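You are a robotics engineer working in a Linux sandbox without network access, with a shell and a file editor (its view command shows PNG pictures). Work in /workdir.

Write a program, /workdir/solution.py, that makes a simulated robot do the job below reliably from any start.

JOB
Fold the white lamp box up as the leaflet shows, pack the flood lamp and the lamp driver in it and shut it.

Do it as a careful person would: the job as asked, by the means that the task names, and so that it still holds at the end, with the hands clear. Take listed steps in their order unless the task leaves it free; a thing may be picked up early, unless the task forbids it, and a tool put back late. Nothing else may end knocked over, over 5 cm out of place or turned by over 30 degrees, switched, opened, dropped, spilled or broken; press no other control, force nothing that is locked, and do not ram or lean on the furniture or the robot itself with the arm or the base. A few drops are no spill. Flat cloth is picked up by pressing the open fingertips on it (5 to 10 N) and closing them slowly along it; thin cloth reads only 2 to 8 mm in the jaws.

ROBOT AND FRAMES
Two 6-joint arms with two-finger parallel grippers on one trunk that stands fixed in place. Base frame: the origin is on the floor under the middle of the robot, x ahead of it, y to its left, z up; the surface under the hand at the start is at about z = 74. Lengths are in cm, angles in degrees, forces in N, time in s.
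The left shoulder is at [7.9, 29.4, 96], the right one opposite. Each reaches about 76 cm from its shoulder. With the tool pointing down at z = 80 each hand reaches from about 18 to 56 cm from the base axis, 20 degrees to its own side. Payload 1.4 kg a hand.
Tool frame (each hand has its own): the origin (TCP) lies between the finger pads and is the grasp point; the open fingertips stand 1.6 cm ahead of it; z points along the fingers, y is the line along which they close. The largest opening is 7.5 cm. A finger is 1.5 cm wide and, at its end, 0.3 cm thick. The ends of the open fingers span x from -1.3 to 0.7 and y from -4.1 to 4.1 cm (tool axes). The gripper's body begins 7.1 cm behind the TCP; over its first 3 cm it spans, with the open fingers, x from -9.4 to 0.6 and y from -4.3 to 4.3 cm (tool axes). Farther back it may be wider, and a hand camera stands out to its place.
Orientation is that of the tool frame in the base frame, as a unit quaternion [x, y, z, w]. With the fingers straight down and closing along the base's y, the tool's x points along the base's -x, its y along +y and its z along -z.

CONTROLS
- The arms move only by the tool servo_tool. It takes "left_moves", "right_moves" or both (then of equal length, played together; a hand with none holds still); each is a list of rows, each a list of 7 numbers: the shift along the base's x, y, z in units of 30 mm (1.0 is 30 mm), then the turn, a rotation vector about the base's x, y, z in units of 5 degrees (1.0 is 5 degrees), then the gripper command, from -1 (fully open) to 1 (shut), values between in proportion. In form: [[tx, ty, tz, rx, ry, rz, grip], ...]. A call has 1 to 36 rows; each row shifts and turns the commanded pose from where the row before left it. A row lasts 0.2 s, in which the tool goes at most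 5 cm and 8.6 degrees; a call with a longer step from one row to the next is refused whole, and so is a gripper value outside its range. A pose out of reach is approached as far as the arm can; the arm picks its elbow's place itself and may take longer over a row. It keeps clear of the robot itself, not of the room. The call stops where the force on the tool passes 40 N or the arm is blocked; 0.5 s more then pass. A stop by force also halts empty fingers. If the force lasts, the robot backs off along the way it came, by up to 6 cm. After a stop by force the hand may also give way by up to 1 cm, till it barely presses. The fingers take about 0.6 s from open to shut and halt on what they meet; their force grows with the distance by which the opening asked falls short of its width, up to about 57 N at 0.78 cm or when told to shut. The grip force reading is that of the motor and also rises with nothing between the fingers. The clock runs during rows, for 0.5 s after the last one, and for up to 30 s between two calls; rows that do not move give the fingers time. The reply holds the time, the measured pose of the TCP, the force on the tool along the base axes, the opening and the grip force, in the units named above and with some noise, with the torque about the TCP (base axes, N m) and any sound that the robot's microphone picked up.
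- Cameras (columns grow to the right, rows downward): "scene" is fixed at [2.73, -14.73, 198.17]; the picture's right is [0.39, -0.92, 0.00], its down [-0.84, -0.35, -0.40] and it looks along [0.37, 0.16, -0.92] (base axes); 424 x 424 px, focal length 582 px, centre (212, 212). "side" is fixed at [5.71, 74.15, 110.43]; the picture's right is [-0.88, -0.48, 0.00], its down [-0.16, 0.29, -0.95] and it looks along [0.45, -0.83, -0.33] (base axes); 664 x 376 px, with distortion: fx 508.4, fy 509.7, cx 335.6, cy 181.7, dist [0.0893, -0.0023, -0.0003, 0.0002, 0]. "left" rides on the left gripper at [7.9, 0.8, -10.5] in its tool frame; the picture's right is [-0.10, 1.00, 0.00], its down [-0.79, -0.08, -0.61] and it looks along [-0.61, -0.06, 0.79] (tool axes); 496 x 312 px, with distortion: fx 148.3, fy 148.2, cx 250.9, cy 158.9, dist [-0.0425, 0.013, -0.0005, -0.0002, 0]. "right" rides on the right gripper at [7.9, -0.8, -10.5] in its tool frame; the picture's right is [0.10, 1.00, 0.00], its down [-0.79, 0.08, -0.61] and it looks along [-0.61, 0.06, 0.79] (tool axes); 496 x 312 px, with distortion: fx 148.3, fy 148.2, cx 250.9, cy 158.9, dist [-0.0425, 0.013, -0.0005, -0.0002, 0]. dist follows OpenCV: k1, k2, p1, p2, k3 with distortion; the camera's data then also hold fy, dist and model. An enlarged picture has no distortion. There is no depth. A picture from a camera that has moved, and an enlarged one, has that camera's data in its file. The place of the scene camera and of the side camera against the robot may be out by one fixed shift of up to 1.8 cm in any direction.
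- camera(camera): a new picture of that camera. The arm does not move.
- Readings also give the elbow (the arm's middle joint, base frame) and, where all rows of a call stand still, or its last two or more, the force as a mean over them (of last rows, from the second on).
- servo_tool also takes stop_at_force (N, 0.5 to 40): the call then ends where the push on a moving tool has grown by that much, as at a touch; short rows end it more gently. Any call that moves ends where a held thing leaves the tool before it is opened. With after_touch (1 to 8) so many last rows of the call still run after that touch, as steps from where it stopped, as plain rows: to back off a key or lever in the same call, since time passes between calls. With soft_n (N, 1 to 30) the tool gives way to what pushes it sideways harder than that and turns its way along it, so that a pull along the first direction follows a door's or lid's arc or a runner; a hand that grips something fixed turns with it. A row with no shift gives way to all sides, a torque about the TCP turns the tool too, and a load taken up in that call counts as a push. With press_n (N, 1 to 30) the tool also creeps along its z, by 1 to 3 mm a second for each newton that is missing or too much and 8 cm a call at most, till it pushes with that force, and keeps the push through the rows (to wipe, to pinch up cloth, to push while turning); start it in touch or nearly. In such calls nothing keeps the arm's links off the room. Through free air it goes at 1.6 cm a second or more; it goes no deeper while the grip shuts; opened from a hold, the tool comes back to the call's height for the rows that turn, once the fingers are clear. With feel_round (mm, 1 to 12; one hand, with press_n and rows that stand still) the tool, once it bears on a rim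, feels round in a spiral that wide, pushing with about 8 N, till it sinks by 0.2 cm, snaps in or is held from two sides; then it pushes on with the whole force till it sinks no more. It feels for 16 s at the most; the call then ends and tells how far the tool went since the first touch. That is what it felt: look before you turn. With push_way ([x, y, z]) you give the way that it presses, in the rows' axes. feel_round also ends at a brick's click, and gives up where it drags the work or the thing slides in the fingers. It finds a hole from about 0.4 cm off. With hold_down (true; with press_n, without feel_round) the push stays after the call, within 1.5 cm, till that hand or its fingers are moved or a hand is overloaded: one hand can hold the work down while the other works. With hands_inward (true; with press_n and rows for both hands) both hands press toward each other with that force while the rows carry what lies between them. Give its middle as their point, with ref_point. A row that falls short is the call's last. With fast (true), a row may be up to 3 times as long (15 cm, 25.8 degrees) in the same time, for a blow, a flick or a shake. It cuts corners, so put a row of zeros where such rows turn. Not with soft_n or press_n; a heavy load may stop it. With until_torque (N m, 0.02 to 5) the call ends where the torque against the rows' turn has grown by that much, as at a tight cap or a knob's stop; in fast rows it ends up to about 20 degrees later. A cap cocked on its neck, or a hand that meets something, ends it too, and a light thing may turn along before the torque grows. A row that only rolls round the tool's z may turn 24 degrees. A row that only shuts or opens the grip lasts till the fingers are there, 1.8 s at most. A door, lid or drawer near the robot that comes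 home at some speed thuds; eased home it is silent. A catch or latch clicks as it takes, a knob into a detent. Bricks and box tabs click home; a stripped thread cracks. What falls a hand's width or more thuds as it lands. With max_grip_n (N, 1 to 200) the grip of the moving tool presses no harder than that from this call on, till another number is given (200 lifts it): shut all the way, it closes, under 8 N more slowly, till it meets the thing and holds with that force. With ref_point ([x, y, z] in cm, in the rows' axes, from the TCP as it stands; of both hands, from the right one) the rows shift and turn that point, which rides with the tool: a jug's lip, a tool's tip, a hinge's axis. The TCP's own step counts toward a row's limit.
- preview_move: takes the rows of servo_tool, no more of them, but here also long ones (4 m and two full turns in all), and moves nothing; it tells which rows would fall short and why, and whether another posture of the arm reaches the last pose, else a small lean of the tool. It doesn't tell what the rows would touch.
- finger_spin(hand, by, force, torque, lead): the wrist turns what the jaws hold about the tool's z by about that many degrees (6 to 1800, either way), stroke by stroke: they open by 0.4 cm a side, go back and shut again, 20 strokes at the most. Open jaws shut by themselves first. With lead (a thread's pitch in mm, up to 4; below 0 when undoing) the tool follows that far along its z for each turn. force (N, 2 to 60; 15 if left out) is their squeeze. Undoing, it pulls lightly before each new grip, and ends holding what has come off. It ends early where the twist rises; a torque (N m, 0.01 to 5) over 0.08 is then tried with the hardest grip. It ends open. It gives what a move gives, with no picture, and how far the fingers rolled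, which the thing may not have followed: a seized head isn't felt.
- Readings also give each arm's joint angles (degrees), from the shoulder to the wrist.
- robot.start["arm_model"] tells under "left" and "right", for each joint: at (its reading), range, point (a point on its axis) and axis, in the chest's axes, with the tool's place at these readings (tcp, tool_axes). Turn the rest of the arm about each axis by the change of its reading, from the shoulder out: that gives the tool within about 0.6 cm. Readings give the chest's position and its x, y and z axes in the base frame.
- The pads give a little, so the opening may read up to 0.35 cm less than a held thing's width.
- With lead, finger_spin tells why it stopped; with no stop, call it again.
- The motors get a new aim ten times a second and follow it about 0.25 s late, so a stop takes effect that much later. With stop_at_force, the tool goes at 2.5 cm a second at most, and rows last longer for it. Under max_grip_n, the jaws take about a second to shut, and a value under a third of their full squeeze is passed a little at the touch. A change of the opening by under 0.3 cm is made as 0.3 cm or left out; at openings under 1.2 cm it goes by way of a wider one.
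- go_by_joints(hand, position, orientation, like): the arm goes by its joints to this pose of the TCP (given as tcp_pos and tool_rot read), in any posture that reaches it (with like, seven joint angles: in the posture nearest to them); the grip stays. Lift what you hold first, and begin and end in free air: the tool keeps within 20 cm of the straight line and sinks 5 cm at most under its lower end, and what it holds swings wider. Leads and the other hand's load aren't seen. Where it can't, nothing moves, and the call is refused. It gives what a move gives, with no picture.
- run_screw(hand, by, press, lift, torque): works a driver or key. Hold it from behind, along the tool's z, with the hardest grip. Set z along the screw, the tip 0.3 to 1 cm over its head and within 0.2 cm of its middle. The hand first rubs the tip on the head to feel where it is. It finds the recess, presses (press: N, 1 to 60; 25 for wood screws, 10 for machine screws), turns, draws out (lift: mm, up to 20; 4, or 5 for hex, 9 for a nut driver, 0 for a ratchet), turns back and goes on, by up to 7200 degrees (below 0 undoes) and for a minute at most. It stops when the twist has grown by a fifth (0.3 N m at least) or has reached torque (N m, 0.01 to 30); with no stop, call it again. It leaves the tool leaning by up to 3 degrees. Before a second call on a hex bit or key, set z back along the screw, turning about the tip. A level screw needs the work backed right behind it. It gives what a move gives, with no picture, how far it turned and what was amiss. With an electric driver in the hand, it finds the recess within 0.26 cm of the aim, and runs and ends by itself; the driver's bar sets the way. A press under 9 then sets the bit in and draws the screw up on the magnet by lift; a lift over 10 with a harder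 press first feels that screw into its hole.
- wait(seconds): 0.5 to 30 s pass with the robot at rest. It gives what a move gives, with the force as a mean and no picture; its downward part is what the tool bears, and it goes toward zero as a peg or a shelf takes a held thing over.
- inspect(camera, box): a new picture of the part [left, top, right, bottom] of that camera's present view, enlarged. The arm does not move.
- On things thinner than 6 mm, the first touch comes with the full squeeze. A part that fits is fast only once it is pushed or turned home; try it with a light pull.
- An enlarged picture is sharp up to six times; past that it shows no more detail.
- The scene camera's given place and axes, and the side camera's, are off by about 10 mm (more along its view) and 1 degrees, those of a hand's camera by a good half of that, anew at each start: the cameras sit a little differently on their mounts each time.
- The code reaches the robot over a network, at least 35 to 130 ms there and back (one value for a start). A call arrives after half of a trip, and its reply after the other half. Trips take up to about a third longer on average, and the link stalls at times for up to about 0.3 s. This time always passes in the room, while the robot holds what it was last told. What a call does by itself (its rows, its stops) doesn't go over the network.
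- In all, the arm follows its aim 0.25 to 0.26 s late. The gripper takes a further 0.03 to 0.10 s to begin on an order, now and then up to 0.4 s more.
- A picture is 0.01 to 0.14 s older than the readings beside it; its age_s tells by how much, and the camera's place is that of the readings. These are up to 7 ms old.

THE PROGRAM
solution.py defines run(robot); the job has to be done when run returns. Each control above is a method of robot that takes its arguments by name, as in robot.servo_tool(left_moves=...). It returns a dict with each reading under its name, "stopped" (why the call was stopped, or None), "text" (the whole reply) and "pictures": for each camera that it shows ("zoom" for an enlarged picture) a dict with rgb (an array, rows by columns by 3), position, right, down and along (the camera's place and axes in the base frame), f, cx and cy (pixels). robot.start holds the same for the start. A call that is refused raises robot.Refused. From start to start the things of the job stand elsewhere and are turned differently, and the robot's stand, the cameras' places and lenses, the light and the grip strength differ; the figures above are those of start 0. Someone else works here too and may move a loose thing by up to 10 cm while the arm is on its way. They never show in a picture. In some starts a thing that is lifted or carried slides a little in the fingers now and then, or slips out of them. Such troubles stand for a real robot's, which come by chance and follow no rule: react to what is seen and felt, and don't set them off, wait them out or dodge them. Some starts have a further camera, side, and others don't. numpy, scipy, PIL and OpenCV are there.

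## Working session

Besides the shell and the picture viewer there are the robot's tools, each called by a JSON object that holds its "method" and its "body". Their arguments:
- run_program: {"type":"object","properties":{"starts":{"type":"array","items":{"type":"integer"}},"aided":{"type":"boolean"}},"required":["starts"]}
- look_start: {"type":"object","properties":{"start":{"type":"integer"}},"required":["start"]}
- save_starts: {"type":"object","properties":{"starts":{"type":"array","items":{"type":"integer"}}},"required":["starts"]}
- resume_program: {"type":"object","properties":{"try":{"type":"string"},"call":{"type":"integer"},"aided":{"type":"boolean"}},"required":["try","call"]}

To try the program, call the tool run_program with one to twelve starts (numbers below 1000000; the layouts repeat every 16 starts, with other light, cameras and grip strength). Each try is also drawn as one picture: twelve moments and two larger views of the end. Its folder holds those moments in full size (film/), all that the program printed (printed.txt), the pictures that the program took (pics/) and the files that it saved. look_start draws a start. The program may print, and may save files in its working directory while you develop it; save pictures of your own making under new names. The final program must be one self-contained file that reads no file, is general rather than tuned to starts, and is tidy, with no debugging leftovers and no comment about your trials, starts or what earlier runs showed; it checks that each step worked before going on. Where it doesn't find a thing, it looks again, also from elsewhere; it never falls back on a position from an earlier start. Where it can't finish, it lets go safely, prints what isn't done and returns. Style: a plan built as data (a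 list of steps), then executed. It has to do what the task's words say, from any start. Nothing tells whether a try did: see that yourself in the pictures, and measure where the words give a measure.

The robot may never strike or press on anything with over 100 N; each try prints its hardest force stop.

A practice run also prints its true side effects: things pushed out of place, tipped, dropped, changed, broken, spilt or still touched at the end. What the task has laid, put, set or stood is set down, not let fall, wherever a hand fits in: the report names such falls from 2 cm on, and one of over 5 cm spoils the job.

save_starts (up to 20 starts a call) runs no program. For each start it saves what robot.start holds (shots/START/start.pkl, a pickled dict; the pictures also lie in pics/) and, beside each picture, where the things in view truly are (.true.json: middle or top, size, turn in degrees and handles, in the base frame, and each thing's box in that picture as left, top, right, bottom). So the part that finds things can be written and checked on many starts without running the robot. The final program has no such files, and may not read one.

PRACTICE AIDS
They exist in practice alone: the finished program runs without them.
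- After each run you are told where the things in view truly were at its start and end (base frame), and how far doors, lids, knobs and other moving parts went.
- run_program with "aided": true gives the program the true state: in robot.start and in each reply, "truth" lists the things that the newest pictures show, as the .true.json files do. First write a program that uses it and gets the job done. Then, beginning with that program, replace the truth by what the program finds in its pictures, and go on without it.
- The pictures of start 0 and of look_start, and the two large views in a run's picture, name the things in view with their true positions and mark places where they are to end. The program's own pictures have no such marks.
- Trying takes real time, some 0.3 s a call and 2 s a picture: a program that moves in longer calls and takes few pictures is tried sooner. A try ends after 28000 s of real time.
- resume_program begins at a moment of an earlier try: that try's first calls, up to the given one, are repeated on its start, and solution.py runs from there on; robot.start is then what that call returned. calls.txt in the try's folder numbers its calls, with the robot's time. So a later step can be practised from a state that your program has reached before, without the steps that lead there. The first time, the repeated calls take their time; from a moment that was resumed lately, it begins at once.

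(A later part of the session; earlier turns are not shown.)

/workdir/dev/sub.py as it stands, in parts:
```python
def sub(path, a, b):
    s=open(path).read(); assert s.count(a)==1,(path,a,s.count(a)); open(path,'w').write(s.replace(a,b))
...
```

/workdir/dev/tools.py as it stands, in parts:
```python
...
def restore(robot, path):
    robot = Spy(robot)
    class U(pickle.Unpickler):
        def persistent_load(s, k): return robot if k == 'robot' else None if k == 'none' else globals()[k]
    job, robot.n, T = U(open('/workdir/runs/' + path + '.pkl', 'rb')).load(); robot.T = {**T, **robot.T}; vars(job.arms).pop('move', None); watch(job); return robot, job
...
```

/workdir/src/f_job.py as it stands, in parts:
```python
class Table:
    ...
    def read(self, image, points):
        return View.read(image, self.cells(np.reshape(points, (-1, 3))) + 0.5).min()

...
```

{"method": "resume_program", "body": {"try": "054_start127", "call": 320, "aided": true}}

```text
start 127: the program crashed; ended at 657 s after 2 calls; force stops 0; side effects: none; picture: runs/057_start127/film.png
truly, at the start (base frame, cm): white lamp box middle [36.9, -1.8, 74.1], turned -116.0 degrees; flood lamp middle [42.6, 28.4, 75.2], turned -130.0 degrees; white lamp box inside top [37.3, -1.9, 74.2], turned -116.0 degrees; lamp driver middle [55.9, -32.1, 74.9], turned -120.0 degrees; white lamp box left front ear middle [34.5, 11.3, 74.1], turned to -0.0 degrees (shut 90.0, open 0.0); white lamp box front wall middle [29.6, 1.9, 74.1], turned to 0.0 degrees (shut 90.0, open 0.0); white lamp box left outer wall middle [42.2, 8.7, 74.1], turned to -0.0 degrees (shut 90.0, open 0.0); white lamp box left wall top middle [43.6, 11.7, 74.1], turned to -0.0 degrees (shut 90.0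, open 0.0); white lamp box left inner wall middle [45.1, 14.6, 74.1], turned to -0.0 degrees (shut 90.0, open 0.0); white lamp box left back ear middle [48.8, 4.1, 74.1], turned to 0.0 degrees (shut 90.0, open 0.0); white lamp box right front ear middle [25.0, -7.7, 74.1], turned to -0.0 degrees (shut 90.0, open 0.0); white lamp box back wall middle [44.3, -5.4, 74.1], turned to -0.0 degrees (shut 90.0, open 0.0); white lamp box right outer wall middle [31.7, -12.2, 74.1], turned to -0.0 degrees (shut 90.0, open 0.0); white lamp box right wall top middle [30.2, -15.2, 74.1], turned to -0.0 degrees (shut 90.0, open 0.0); white lamp box right back ear middle [39.4, -14.8, 74.1], turned to 0.0 degrees (shut 90.0, open 0.0); white lamp box left lid wing middle [56.1, 0.0, 74.1], turned to 0.0 degrees (shut 90.0, open 0.0)
truly, at the end (base frame, cm): white lamp box middle [37.7, 5.7, 74.1], turned -73.0 degrees; flood lamp middle [36.6, 8.1, 75.4], turned -74.0 degrees; white lamp box inside top [38.1, 5.8, 74.2], turned -73.0 degrees; lamp driver middle [38.8, 2.1, 75.1], turned -163.0 degrees; white lamp box left lid wing middle [37.2, 13.8, 84.8], turned to 88.0 degrees (shut 90.0, open 0.0); white lamp box left wall top middle [35.3, 13.8, 80.3], turned to 89.6 degrees (shut 90.0, open 0.0); white lamp box left outer wall middle [35.2, 14.0, 77.2], turned to 89.6 degrees (shut 90.0, open 0.0); white lamp box left inner wall middle [35.4, 13.5, 77.3], turned to 89.8 degrees (shut 90.0, open 0.0); white lamp box left front ear middle [32.5, 12.9, 77.0], turned to 89.4 degrees (shut 90.0, open 0.0); white lamp box left back ear middle [38.0, 14.6, 77.0], turned to 89.5 degrees (shut 90.0, open 0.0); white lamp box tuck flap middle [38.1, 5.9, 90.7], turned to 65.7 degrees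 (shut 90.0, open 0.0); white lamp box lid middle [41.6, 6.9, 85.2], turned to 10.6 degrees (shut 90.0, open 0.0); white lamp box front wall middle [32.8, 4.3, 77.2], turned to 89.5 degrees (shut 90.0, open 0.0); white lamp box back wall middle [42.5, 7.2, 77.2], turned to 90.4 degrees (shut 90.0, open 0.0); white lamp box right lid wing middle [41.7, -1.2, 84.8], turned to 88.3 degrees (shut 90.0, open 0.0); white lamp box right wall top middle [40.1, -2.3, 80.3], turned to 93.7 degrees (shut 90.0, open 0.0)
truly, parts that move: white lamp box left front ear turns from 90 (shut) to 0 (open) degrees: -0 at the start, -27.5 to 166.2 on the way, 89.4 at the end; white lamp box front wall turns from 90 (shut) to 0 (open) degrees: 0 at the start, 0 to 153.2 on the way, 89.5 at the end; white lamp box left outer wall turns from 90 (shut) to 0 (open) degrees: -0 at the start, -0 to 90.5 on the way, 89.6 at the end; white lamp box left wall top turns from 90 (shut) to 0 (open) degrees: -0 at the start, -0.4 to 93.8 on the way, 89.6 at the end; white lamp box left inner wall turns from 90 (shut) to 0 (open) degrees: -0 at the start, -0.1 to 105.6 on the way, 89.8 at the end; white lamp box left back ear turns from 90 (shut) to 0 (open) degrees: 0 at the start, -31.3 to 172 on the way, 89.5 at the end; white lamp box right front ear turns from 90 (shut) to 0 (open) degrees: -0 at the start, -27.5 to 168.4 on the way, 90 at the end; white lamp box back wall turns from 90 (shut) to 0 (open) degrees: -0 at the start, -0.1 to 153.8 on the way, 90.4 at the end
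Traceback (most recent call last):
  File "solution.py", line 1924, in run
    robot, job = fresh(robot, '054_start127/cp_304', 320); job.box = Frame(37.9, 5.8, 16.3); job.see(); drive(robot, job, 32)
                                                                                             ~~~~~~~^^
  File "<string>", line 11, in logged_see
  File "solution.py", line 1038, in see
    if fit.agrees():
       ~~~~~~~~~~^^
  File "<string>", line 5, in agrees
NameError: name 'JOB' is not defined. Did you mean: 'Job'?
```

```bash
cd /workdir; cat /tmp/ts_054.txt | tail -40; ls runs | tail -20; wc -l src/*; cat dev/e34.py; cat dev/e32.py
```

```text
054_124 281 step 27   [-1.3  0.2  0.6] 0.005/0.70 
054_124 297 step 27   [-1.   0.3  0.1] 0.002/0.72 
054_124 347 step 31 F [-0.5  0.1  0.2] rw:162-75 0.000/0.69 
054_127 96 step 8   [ 0.1 -0.2 -0.8] front:91-19 0.002/0.76 
054_127 279 step 29   [-0.1  0.3  5.2] 0.000/0.56 
054_127 291 step 30 F [0.2 0.2 0.6] tuck:66-12 0.000/0.78 
054_127 297 step 31   [-0.3 -0.3  0.2] tuck:66-12 0.000/0.59 
054_127 304 step 31 F [-0.3 -0.2 -0.2] rw:159-73 0.003/0.70 
054_127 329 step 32   [-0.7  0.2 -0.1] tuck:60+10 0.015/0.80 REJECTED
054_129 217 step 27   [-1.  -0.1  0.6] 0.002/0.79 
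054_129 233 step 27   [-0.7 -0.   0.3] tuck:-1+14 0.001/0.78 
054_129 237 step 28   [-0.5 -0.1  0.5] tuck:-1+13 0.001/0.79 
054_129 253 step 28   [-0.4 -0.1  0.7] tuck:-1+11 0.001/0.80 
054_129 258 step 29   [0.  0.2 0.2] tuck:-1+11 0.002/0.61 
054_129 283 step 31 F [ 0.3 -0.4  0.4] rw:162-74 0.001/0.78 
054_130 286 step 31 F [-0.2  0.  -0.2] rw:163-76 0.004/0.68 
054_132 228 step 27   [-1.   0.2 -0.2] 0.004/0.75 
054_132 320 step 31 F [-0.1  0.  -1.1] rw:163-76 0.001/0.76 
054_133 200 step 23 F [-0.1 -0.2  0.2] lfe:93-10 0.001/0.73 
054_133 244 step 27   [-0.6  0.3  0.4] tuck:-0+10 0.000/0.74 
054_133 248 step 28   [-0.7  0.3  0.3] tuck:-0+12 0.001/0.76 
054_133 265 step 28   [-0.7  0.3  0.1] tuck:-0+14 0.000/0.76 
054_133 270 step 29   [0.1 0.2 0.4] tuck:-0+14 0.003/0.54 
054_133 277 step 29 F [-0.1  0.1  0.7] tuck:-0+11 0.004/0.73 
054_133 295 step 31 F [-0.3 -0.1 -0.1] rw:168-83 0.006/0.75 
054_135 271 step 28   [-0.6 -0.3 -0. ] tuck:-1+12 0.002/0.73 
054_135 288 step 28   [-0.6 -0.2  1. ] tuck:-1+13 0.002/0.73 
054_135 293 step 29   [-0.1  0.1  0.5] tuck:-1+13 0.001/0.57 
054_135 300 step 29 F [-0.1  0.2  1.3] tuck:-1+13 0.001/0.66 
054_135 318 step 31 F [-0.1 -0.1 -0.1] rw:162-72 0.001/0.75 
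054_137 221 step 27   [-1.1 -0.   0.3] 0.004/0.70 
054_137 238 step 27   [-1.  -0.   0.2] tuck:-1+13 0.003/0.68 
054_137 242 step 28   [-0.9 -0.1  0.5] tuck:-1+17 0.005/0.70 
054_137 258 step 28   [-0.7 -0.1  1.2] tuck:-1+18 0.005/0.70 
054_137 264 step 29   [-0.3 -0.2  0.2] tuck:-1+18 0.002/0.70 
054_137 269 step 29   [0.2 0.1 1. ] tuck:-1+18 0.001/0.53 
054_137 276 step 29 F [0.1 0.2 1.5] tuck:-1+21 0.000/0.67 
054_137 287 step 31   [-0.2  0.1  0.2] rw:-0+20 0.011/0.61 
054_137 294 step 31 F [-0.4  0.1  0.2] rw:165-77 0.007/0.66 
750 rms [0.4 0.2 0.6] {'back': np.float64(1.0), 'front': np.float64(1.5), 'lid': np.float64(1.8), 'tuck': np.float64(3.7), 'lfe': np.float64(2.4), 'lbe': np.float64(1.3), 'lw': np.float64(2.1), 'lo': np.float64(1.5), 'lt': np.float64(0.0), 'li': np.float64(1.5), 'rfe': np.float64(1.3), 'rbe': np.float64(1.7), 'rw': np.float64(11.9), 'ro': np.float64(2.0), 'rt': np.float64(0.0), 'ri': np.float64(1.9)} 1.9s
053_start111
053_start120
053_start123
053_start98
053_start99
054_start104
054_start108
054_start124
054_start127
054_start129
054_start130
054_start132
054_start133
054_start135
054_start136
054_start137
054_start140
055_start140
056_start140
057_start127
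   95 src/a_core.py
  205 src/b_arms.py
   85 src/c_model.py
  117 src/d_view.py
   59 src/d_witems.py
  126 src/e_eyes.py
  224 src/e_track.py
  154 src/f_job.py
   89 src/f_kblank.py
  162 src/f_litems.py
  301 src/g_fold.py
  105 src/h_shut.py
   79 src/z_run.py
   22 src/zz_run.py
 1823 total
exec(open('/workdir/dev/e32.py').read())
def fresh(robot, path, n=None):
    start = robot.start; robot, job = restore(robot, path); job.usual = getattr(job, 'usual', ())
    ahead = job.table.bare | (job.table.grid[..., 0] < job.table.edge + 20) | (np.abs(job.table.grid[..., 1]) > 40)
    job.table.room_ahead = cv2.distanceTransform(np.uint8(ahead), cv2.DIST_L2, 5)
    if n:
        robot.n = n; job.hold = None
        for a in job.arms.values(): a.note(start); a.aim = a.pose(); a.rest()
    return robot, job
def run(robot):
    if START == 140: robot, job = fresh(robot, '054_start140/cp_56'); drive(robot, job, 1, 4)
    if START == 108: robot, job = fresh(robot, '054_start108/cp_150'); drive(robot, job, 2, 4)
    if START == 127:
        robot, job = fresh(robot, '054_start127/cp_304', 320); job.box = Frame(37.9, 5.8, 16.3); job.see(); drive(robot, job, 32)
    if START == 104: robot, job = fresh(robot, '054_start104/cp_300'); job.see({'tuck': 65}, from_here=False); drive(robot, job, 30)
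import traceback
_see, _agrees = Job.see, Fit.agrees
def agrees(fit):
    ok = _agrees(fit); fit.quality = fit.shares(); QUAL.append(f'{fit.quality[0]:.3f}/{fit.quality[1]:.2f}' + ('' if ok else '!'))
    for p in fit.pictures: keep(p.view, NAME[p.view.side] + str(len(QUAL)), JOB)
    return ok
Fit.agrees = agrees
def logged_see(job, *a, **k):
    r = job.robot; QUAL.clear(); true = r.box()
    if true and not hasattr(job, 'gauge'): job.gauge = Frame(*job.box.to_base(true.from_base(BASE.origin))[:2], job.box.yaw - true.yaw)
    try: _see(job, *a, **k)
    finally:
        true = r.box()
        if true:
            t = job.gauge.moved(true.x, true.y, true.yaw); A = r.angles(); d = {n: job.angles[n] - A[n] for n in A}
            for s in NAME.values():
                if s + ' top' in d and s + ' inner' in d: d[s + ' inner'] += d.pop(s + ' top')
            r.say('SAW', fr(job.box), f'err {job.box.x - t.x:.1f} {job.box.y - t.y:.1f} {wrap(job.box.yaw - t.yaw):.1f}', *[f'{short(n)}{v:+.0f}' for n, v in d.items() if abs(v) > 4.5], *QUAL); r.say('SEE', r.state())
        else: r.say('SAW', fr(job.box), *[f'{short(n)}:{v:.0f}' for n, v in job.angles.items() if abs(v) > 4.5], *QUAL)
Job.see = logged_see; QUAL = []
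def drive(robot, job, first=0, last=99):
    global JOB; JOB = job
    plan = make_plan(); titles = [s.title for s in plan]
    def logged(step, k):
        def action(job):
            robot.say('DO', k, step.title); robot.step = k; sabotage(job, k, step); step.action(job)
        return step._replace(action=action, needs=tuple(logged(n, k) for n in step.needs))
    for k, step in list(enumerate(plan))[first:last]:
        try:
            carry_out(job, logged(step, k))
        except Trouble as t:
            robot.say('FAILED', k, step.title, t, robot.state()); checkpoint(job, 'failed'); return
        except Exception:
            robot.say('CRASH', traceback.format_exc()); return
        if k == 0: robot.say('blank', fr(job.box), 'true', fr(robot.box()), 'edge', job.table.edge, 'goal', fr(job.goal), len(job.eyes.sightings), {short(n): (fr(i.frame), robot.T.get(n, {}).get('centre')) for n, i in job.items.items()})
        if k in (3, 8, 12, 19, 26, 28, 31): checkpoint(job, f'after {k}')
    robot.say('ALL DONE', robot.state())
def sabotage(job, k, step): pass
def run(robot):
    robot = Spy(robot); job = Job(robot); watch(job); drive(robot, job)
```

```bash
cd /workdir; python - <<'E'
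exec(open('dev/sub.py').read())
sub('dev/e34.py',"    start = robot.start; robot, job = restore(robot, path); job.usual = getattr(job, 'usual', ())","    global JOB\n    start = robot.start; robot, job = restore(robot, path); job.usual = getattr(job, 'usual', ()); JOB = job")
E
python dev/build.py e34; cat src/a_core.py src/b_arms.py
```

```text
"""Fold a roll-end mailer box, pack the flood lamp and the lamp driver in it and shut it.

Lengths are in cm and angles in degrees. The box frame has its origin under the middle of the box's
floor, x toward the lid, y toward the left side wall and z up. Hand poses are written for the left
hand and are mirrored for the right one.
"""
import re
from contextlib import suppress
from copy import copy
from functools import partial
from itertools import permutations
from typing import Callable, NamedTuple

import cv2
import numpy as np
from scipy.optimize import least_squares
from scipy.spatial.transform import Rotation

TABLE = 74.0
LEFT, RIGHT = 1, -1
NAME = {LEFT: 'left', RIGHT: 'right'}
DOWN = np.diag([-1.0, 1.0, -1.0])
TIP = np.array([0.05, 0.0, 1.6])
WIDEST = 7.5


class Trouble(Exception):
    """A step cannot be done."""


def vec(*values):
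    return np.array(values, float)


def turn(x=0.0, y=0.0, z=0.0):
    """The rotation matrix of a rotation vector in degrees."""
    return Rotation.from_rotvec([x, y, z], degrees=True).as_matrix()


def turn_of(matrix):
    return Rotation.from_matrix(matrix).as_rotvec(degrees=True)


def cos(angle):
    return np.cos(np.radians(angle))


def sin(angle):
    return np.sin(np.radians(angle))


def wrap(angle, period=360.0):
    return (angle + period / 2) % period - period / 2


def corners(xs, ys, zs):
    return np.array([(x, y, z) for x in xs for y in ys for z in zs], float)


class Pose(NamedTuple):
    """Where the fingertips are, how the hand is turned and opened, and the force with which it pushes."""
    tip: np.ndarray
    axes: np.ndarray
    gap: float = 0.0
    push: np.ndarray = np.zeros(3)

    def toward(self, other, share):
        axes = turn(*turn_of(other.axes @ self.axes.T) * share) @ self.axes
        return Pose(self.tip + (other.tip - self.tip) * share, axes, self.gap + (other.gap - self.gap) * share,
                    self.push + (other.push - self.push) * share)


class Frame:
    """A place and a heading on the table."""

    def __init__(self, x=0.0, y=0.0, yaw=0.0):
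        self.x, self.y, self.yaw = float(x), float(y), float(yaw)
        self.origin, self.axes = vec(x, y, TABLE), turn(z=yaw)

    def to_base(self, points):
        return np.asarray(points, float) @ self.axes.T + self.origin

    def from_base(self, points):
        return (np.asarray(points, float) - self.origin) @ self.axes

    def moved(self, x, y, yaw=0.0):
        """The frame that lies at this place and heading within this one."""
        return Frame(*self.to_base([x, y, 0])[:2], self.yaw + yaw)

    def pose(self, side, x, y, z, yaw=0.0, ahead=0.0, out=0.0, gap=0.0, push=(0, 0, 0)):
        """Fingertips at (x, y, z); the hand is turned by yaw and then leans ahead (+x) and out (+y)."""
        axes = self.axes @ turn(-side * out, ahead) @ turn(z=side * yaw) @ DOWN
        return Pose(self.to_base([x, side * y, z]), axes, gap, self.axes @ (vec(1, side, 1) * push))


FLANGE = np.array([4.36, 0.0, 16.64])
CAMERA_END = np.array([8.8, 0.0, -12.7])
UPPER_ARM, FOREARM, WRIST_LINK, FOREARM_BEND = 26.4, 25.22, 7.4, 13.76
JOINT_RANGE = np.array([[-148, 173], [-88, 118], [2, 175], [-88, 88], [2, 178], [-118, 118]])
STIFFNESS = np.array([80.0, 80.0, 80.0, 10.0, 10.0, 10.0])
FRICTION, LOAD_FRICTION = np.array([0.28, 0.12, 0.2, 0.8, 0.72, 0.72]), 0.18
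SAG = np.array([0.0, 0.03, 0.05, 0.0, 0.0, 0.0])
SOFTNESS = np.array([0.2, 0.2, 0.13])


def forward(side, joints):
    """The tool's place and axes for six joint angles, and a point on and the way of each joint's axis."""
    swing = turn(z=-side * joints[0])
    base = vec(6, 30 * side, 96)
    shoulder = base + swing @ vec(2, 0, 0)
    elbow = shoulder + swing @ turn(y=joints[1])[:, 2] * UPPER_ARM
    cuff = elbow + swing @ turn(y=joints[1] + joints[2] - FOREARM_BEND)[:, 2] * FOREARM
    link = swing @ turn(y=sum(joints[1:4]))
    wrist = cuff + link[:, 2] * WRIST_LINK
    axes = link @ turn(x=side * (90 - joints[4])) @ turn(z=-side * joints[5])
    ways = [vec(0, 0, -side), swing[:, 1], swing[:, 1], swing[:, 1], -side * link[:, 0], -side * axes[:, 2]]
    return wrist + axes @ FLANGE, axes, np.array([base, shoulder, elbow, cuff, wrist, wrist]), np.array(ways)


def inverse(side, place, axes):
    """The joint angles for a tool pose, and the margin in degrees by which the arm reaches it."""
    wrist = place - axes @ FLANGE - vec(6, 30 * side, 96)
    bearing = np.degrees(np.arctan2(wrist[1], wrist[0]))
    pitch, roll, spin = Rotation.from_matrix(turn(z=-bearing) @ axes).as_euler('YXZ', degrees=True)
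    pitch %= 360
    far, high = np.hypot(*wrist[:2]) - 2 - WRIST_LINK * sin(pitch), wrist[2] - WRIST_LINK * cos(pitch)
    span = np.hypot(far, high)
    bend = np.degrees(np.arccos(np.clip((span ** 2 - UPPER_ARM ** 2 - FOREARM ** 2) / (2 * UPPER_ARM * FOREARM), -1, 1)))
    shoulder = np.degrees(np.arctan2(far, high) - np.arctan2(FOREARM * sin(bend), UPPER_ARM + FOREARM * cos(bend)))
    elbow = bend + FOREARM_BEND
    joints = vec(-side * bearing, shoulder, elbow, pitch - shoulder - elbow, 90 - side * roll, -side * spin)
    margin = min(np.min(joints - JOINT_RANGE[:, 0]), np.min(JOINT_RANGE[:, 1] - joints), 4 * (UPPER_ARM + FOREARM - span))
    return joints, margin


class Arm:
    """One soft arm. It turns a wanted pose into a command that allows for joint errors, friction and load."""

    def __init__(self, side, reading):
        self.side, self.name = side, NAME[side]
        self.errors, self.trail = np.zeros(6), []
        self.note(reading)
        self.aim = self.pose()
        self.rest()
        self.unsure = False

    def note(self, reading):
        self.place = vec(*reading[self.name + '_tcp_pos'])
        self.axes = Rotation.from_quat(reading[self.name + '_tool_rot']).as_matrix()
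        self.joints = inverse(self.side, self.place, self.axes)[0]
        self.gap, self.force = reading[self.name + '_finger_gap'], vec(*reading[self.name + '_wrist_force'])

    def pose(self):
        place, axes = forward(self.side, self.joints + self.errors)[:2]
        return Pose(place + axes @ TIP, axes, self.gap)

    def rest(self):
        """After a stop the robot's command is about the measured pose."""
        self.aim = self.pose()._replace(gap=self.aim.gap)
        self.command, self.wanted, self.lead, self.unsure = (self.place, self.axes), self.joints, np.zeros(6), True

    def correct(self, errors):
        """Takes over new joint errors, without moving."""
        place, axes = forward(self.side, self.joints_for(self.aim)[0] + errors)[:2]
        self.errors, self.aim = errors, self.aim._replace(tip=place + axes @ TIP, axes=axes)

    def joints_for(self, pose):
        joints, margin = inverse(self.side, pose.tip - pose.axes @ TIP, pose.axes)
        return joints - self.errors, margin

    def allows(self, pose):
        """Whether the arm reaches this pose with its wrist and its camera clear of the trunk and of its own upper arm."""
        joints, margin = self.joints_for(pose)
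        place, axes, points, _ = forward(self.side, joints + self.give(joints, pose.push))
        camera, upper_arm = place + axes @ CAMERA_END, np.linspace(points[0], points[2], 8)
        return margin > 4 and points[4, 0] > 22.5 and (camera[0] > 18.5 or camera[2] > 89.5) \
            and np.linalg.norm(upper_arm - camera, axis=1).min() > 8

    def give(self, joints, push):
        """How far the joints give way when the fingertips push with this force."""
        place, axes, points, ways = forward(self.side, joints)
        return np.degrees(np.cross(ways, place + axes @ TIP - points) @ push / 100 / STIFFNESS)

    def weight(self, joints):
        """How far the joints would give way to the arm's own weight."""
        place, axes, points, ways = forward(self.side, joints)
        masses = ((points[1:3].mean(axis=0), 1.3, 2), (points[2:4].mean(axis=0), 0.9, 3), (points[4], 0.7, 4), (place + axes @ vec(-3, 0, -9), 0.9, 6))
        torques = sum(np.cross(ways, middle - points)[:, 2] * -9.81 * mass * (np.arange(6) < joints_before) for middle, mass, joints_before in masses)
        return np.degrees(torques / 100 / STIFFNESS)

    def rows(self, poses):
        """The rows of one call. What the command is after each is kept, since the call may end early."""
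        self.trail = [(self.aim, self.wanted, self.command, self.lead)]
        return [self.row(pose) for pose in poses]

    def back_to(self, number, far=0.0, angle=0.0):
        """The call has ended with this row, which may have fallen short by some way and angle."""
        self.aim, self.wanted, (place, axes), self.lead = self.trail[number]
        place_before, axes_before = self.trail[number - 1][2]
        shift, rotation = (part * size / (np.linalg.norm(part) + 1e-6)
                           for part, size in ((place_before - place, far), (turn_of(axes_before @ axes.T), angle)))
        self.command, self.unsure = (place + shift, turn(*rotation) @ axes), self.unsure or far + angle > 0

    def row(self, pose):
        joints = self.joints_for(pose)[0]
        give, weight = self.give(joints, pose.push), self.weight(joints)
        wanted, friction = joints + give - SAG * weight, FRICTION + LOAD_FRICTION * np.abs(weight - give)
        self.lead = np.clip(self.lead + 5 * (wanted - self.wanted), -friction, friction)
        place, axes = forward(self.side, wanted + self.lead)[:2]
        shift, rotation = place - self.command[0], turn_of(axes @ self.command[1].T)
        self.aim, self.wanted, self.command = pose, wanted, (place, axes)
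        self.trail.append((pose, wanted, self.command, self.lead))
        return [float(v) for v in (*shift / 3, *rotation / 5, np.clip(1 - 2 * pose.gap / WIDEST, -1, 1))]


class Arms(dict):
    """Both arms, by side."""

    def __init__(self, robot):
        super().__init__({side: Arm(side, robot.start) for side in NAME})
        self.robot, self.reading, self.clicks = robot, robot.start, 0

    def call(self, control, **arguments):
        try:
            self.reading = getattr(self.robot, control)(**arguments)
        except self.robot.Refused as refusal:
            raise Trouble(f'the robot refused a move ({refusal})') from refusal
        for arm in self.values():
            arm.note(self.reading)
        self.clicks += self.reading['text'].count('click')
        return self.reading['text']

    def reaches(self, side, poses):
        """Asks the robot whether the arm gets through these poses, if the other one is out of the way."""
        text = self.robot.preview_move(**{NAME[side] + '_moves': copy(self[side]).rows(poses)})['text']
        return 'short' not in text or 'other arm' in text

    def make_sure(self, arm):
        """In free air, a hand whose command is no longer known exactly is given it anew."""
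        astray = np.linalg.norm(arm.pose().tip - arm.aim.tip) > 1.3
        if (arm.unsure or astray) and arm.aim.tip[2] > TABLE + 7.5 and not arm.aim.push.any() and arm.allows(arm.aim):
            place, axes = forward(arm.side, arm.wanted)[:2]
            with suppress(Trouble):
                self.call('go_by_joints', hand=arm.name, position=place.tolist(), like=np.insert(arm.wanted, 2, 0).tolist(),
                          orientation=Rotation.from_matrix(axes).as_quat().tolist())
                arm.command, arm.lead, arm.unsure = (place, axes), np.zeros(6), False

    def paths(self, ways, step, swing):
        """The ways, in steps that are short enough for one row each. The hands pass their n-th poses together."""
        paths = {side: [self[side].aim] for side in ways}
        for k in range(max(map(len, ways.values()))):
            legs = {side: (paths[side][-1], way[min(k, len(way) - 1)]) for side, way in ways.items()}
            count = int(np.ceil(max(max(np.linalg.norm(b.tip - a.tip + (b.push - a.push) * SOFTNESS) / step,
                                        np.linalg.norm(turn_of(b.axes @ a.axes.T)) / swing, 0.1) for a, b in legs.values()) - 1e-6))
            for side, (a, b) in legs.items():
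                paths[side] += [a.toward(b, n / count) for n in range(1, count + 1)]
        return {side: path[1:] for side, path in paths.items()}

    def halt(self, moving):
        """A stop ends the push of both hands; one that only holds the work takes its push up again."""
        holds = {side: [arm.aim] for side, arm in self.items() if side not in moving and arm.aim.push.any()}
        for arm in self.values():
            arm.rest()
        if holds:
            self.move(holds, step=1.0)

    def move(self, ways, step=3.5, swing=7.0, carrying=False, **options):
        """ways: for each side a list of poses. Returns whether the hands got through them.

        The move goes on after a row that falls a little short, after a jolt to the other hand, and after
        card has slid out from between the fingers.
        """
        for side in ways:
            self.make_sure(self[side])
        stops = 0
        while all(ways.values()):
            paths = self.paths(ways, step, swing)
            rows = {NAME[side] + '_moves': self[side].rows(path[:36]) for side, path in paths.items()}
            every = np.array(sum(rows.values(), []))
            long_rows = np.linalg.norm(every[:, :3], axis=1).max() > 1.65 or np.linalg.norm(every[:, 3:6], axis=1).max() > 1.7
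            text = self.call('servo_tool', **rows, **options, **({'fast': True} if long_rows else {}))
            done = len(every) // len(rows)
            if self.reading['stopped']:
                self.halt(ways)
                stops, stop = stops + 1, re.search(r'stopped in row (\d+) \((left|right) hand\)(.*left the tool)?', text)
                if carrying or stops > 3 or not stop or stop[2] + '_moves' in rows and not stop[3]:
                    return False
                done = int(stop[1]) - 1
            else:
                short = {name: (int(row), float(far), float(angle)) for name, row, far, angle
                         in re.findall(r'(left|right) hand out of reach.*?row (\d+).*?short by ([\d.]+) cm and ([\d.]+)', text)}
                done = max((row for row, _, _ in short.values()), default=done)
                for side in ways:
                    self[side].back_to(done, *short.get(NAME[side], ())[1:])
                if any(far > 4 or angle > 12 for _, far, angle in short.values()):
                    for side in ways:
                        self[side].rest()
                    return False
            ways = {side: path[done:] for side, path in paths.items()}
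        return True
```

{"method": "resume_program", "body": {"try": "054_start127", "call": 320, "aided": true}}

```text
start 127: the program ran to its end; ended at 710 s after 28 calls; force stops 0; side effects: none; picture: runs/058_start127/film.png
truly, at the start (base frame, cm): white lamp box middle [36.9, -1.8, 74.1], turned -116.0 degrees; flood lamp middle [42.6, 28.4, 75.2], turned -130.0 degrees; white lamp box inside top [37.3, -1.9, 74.2], turned -116.0 degrees; lamp driver middle [55.9, -32.1, 74.9], turned -120.0 degrees; white lamp box left front ear middle [34.5, 11.3, 74.1], turned to -0.0 degrees (shut 90.0, open 0.0); white lamp box front wall middle [29.6, 1.9, 74.1], turned to 0.0 degrees (shut 90.0, open 0.0); white lamp box left outer wall middle [42.2, 8.7, 74.1], turned to -0.0 degrees (shut 90.0, open 0.0); white lamp box left wall top middle [43.6, 11.7, 74.1], turned to -0.0 degrees (shut 90.0, open 0.0); white lamp box left inner wall middle [45.1, 14.6, 74.1], turned to -0.0 degrees (shut 90.0, open 0.0); white lamp box left back ear middle [48.8, 4.1, 74.1], turned to 0.0 degrees (shut 90.0, open 0.0); white lamp box right front ear middle [25.0, -7.7, 74.1], turned to -0.0 degrees (shut 90.0, open 0.0); white lamp box back wall middle [44.3, -5.4, 74.1], turned to -0.0 degrees (shut 90.0, open 0.0); white lamp box right outer wall middle [31.7, -12.2, 74.1], turned to -0.0 degrees (shut 90.0, open 0.0); white lamp box right wall top middle [30.2, -15.2, 74.1], turned to -0.0 degrees (shut 90.0, open 0.0); white lamp box right back ear middle [39.4, -14.8, 74.1], turned to 0.0 degrees (shut 90.0, open 0.0); white lamp box left lid wing middle [56.1, 0.0, 74.1], turned to 0.0 degrees (shut 90.0, open 0.0)
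truly, at the end (base frame, cm): white lamp box middle [40.6, 0.6, 74.1], turned -88.0 degrees; flood lamp middle [39.3, 3.0, 75.4], turned -89.0 degrees; lamp driver middle [40.6, -3.3, 75.1], turned -177.0 degrees; white lamp box left wall top middle [40.3, 9.0, 80.3], turned to 89.4 degrees (shut 90.0, open 0.0); white lamp box right wall top middle [40.9, -7.8, 80.3], turned to 93.6 degrees (shut 90.0, open 0.0); white lamp box left outer wall middle [40.3, 9.2, 77.2], turned to 89.6 degrees (shut 90.0, open 0.0); white lamp box left lid wing middle [40.3, 8.4, 77.8], turned to 89.1 degrees (shut 90.0, open 0.0); white lamp box left inner wall middle [40.3, 8.7, 77.3], turned to 89.9 degrees (shut 90.0, open 0.0); white lamp box right front ear middle [38.0, -7.9, 77.1], turned to 89.5 degrees (shut 90.0, open 0.0); white lamp box right outer wall middle [40.9, -8.0, 77.2], turned to 89.6 degrees (shut 90.0, open 0.0); white lamp box right lid wing middle [40.9, -7.2, 77.8], turned to 89.1 degrees (shut 90.0, open 0.0); white lamp box right inner wall middle [40.9, -7.5, 77.2], turned to 85.7 degrees (shut 90.0, open 0.0); white lamp box lid middle [40.6, 0.6, 80.1], turned to 91.3 degrees (shut 90.0, open 0.0); white lamp box front wall middle [35.5, 0.4, 77.2], turned to 89.4 degrees (shut 90.0, open 0.0); white lamp box back wall middle [45.6, 0.8, 77.2], turned to 91.0 degrees (shut 90.0, open 0.0); red plug middle [37.2, 49.6, 74.6], turned -90.0 degrees
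truly, parts that move: white lamp box left front ear turns from 90 (shut) to 0 (open) degrees: -0 at the start, -0 to -0 on the way, -0 at the end; white lamp box front wall turns from 90 (shut) to 0 (open) degrees: 0 at the start, 0 to 89.5 on the way, 89.4 at the end; white lamp box left outer wall turns from 90 (shut) to 0 (open) degrees: -0 at the start, -0 to 89.6 on the way, 89.6 at the end; white lamp box left wall top turns from 90 (shut) to 0 (open) degrees: -0 at the start, -0 to 89.6 on the way, 89.4 at the end; white lamp box left inner wall turns from 90 (shut) to 0 (open) degrees: -0 at the start, -0 to 89.9 on the way, 89.9 at the end; white lamp box left back ear turns from 90 (shut) to 0 (open) degrees: 0 at the start, 0 to 0 on the way, 0 at the end; white lamp box right front ear turns from 90 (shut) to 0 (open) degrees: -0 at the start, -0 to 89.6 on the way, 89.5 at the end; white lamp box back wall turns from 90 (shut) to 0 (open) degrees: -0 at the start, -0 to 91.2 on the way, 91 at the end
```

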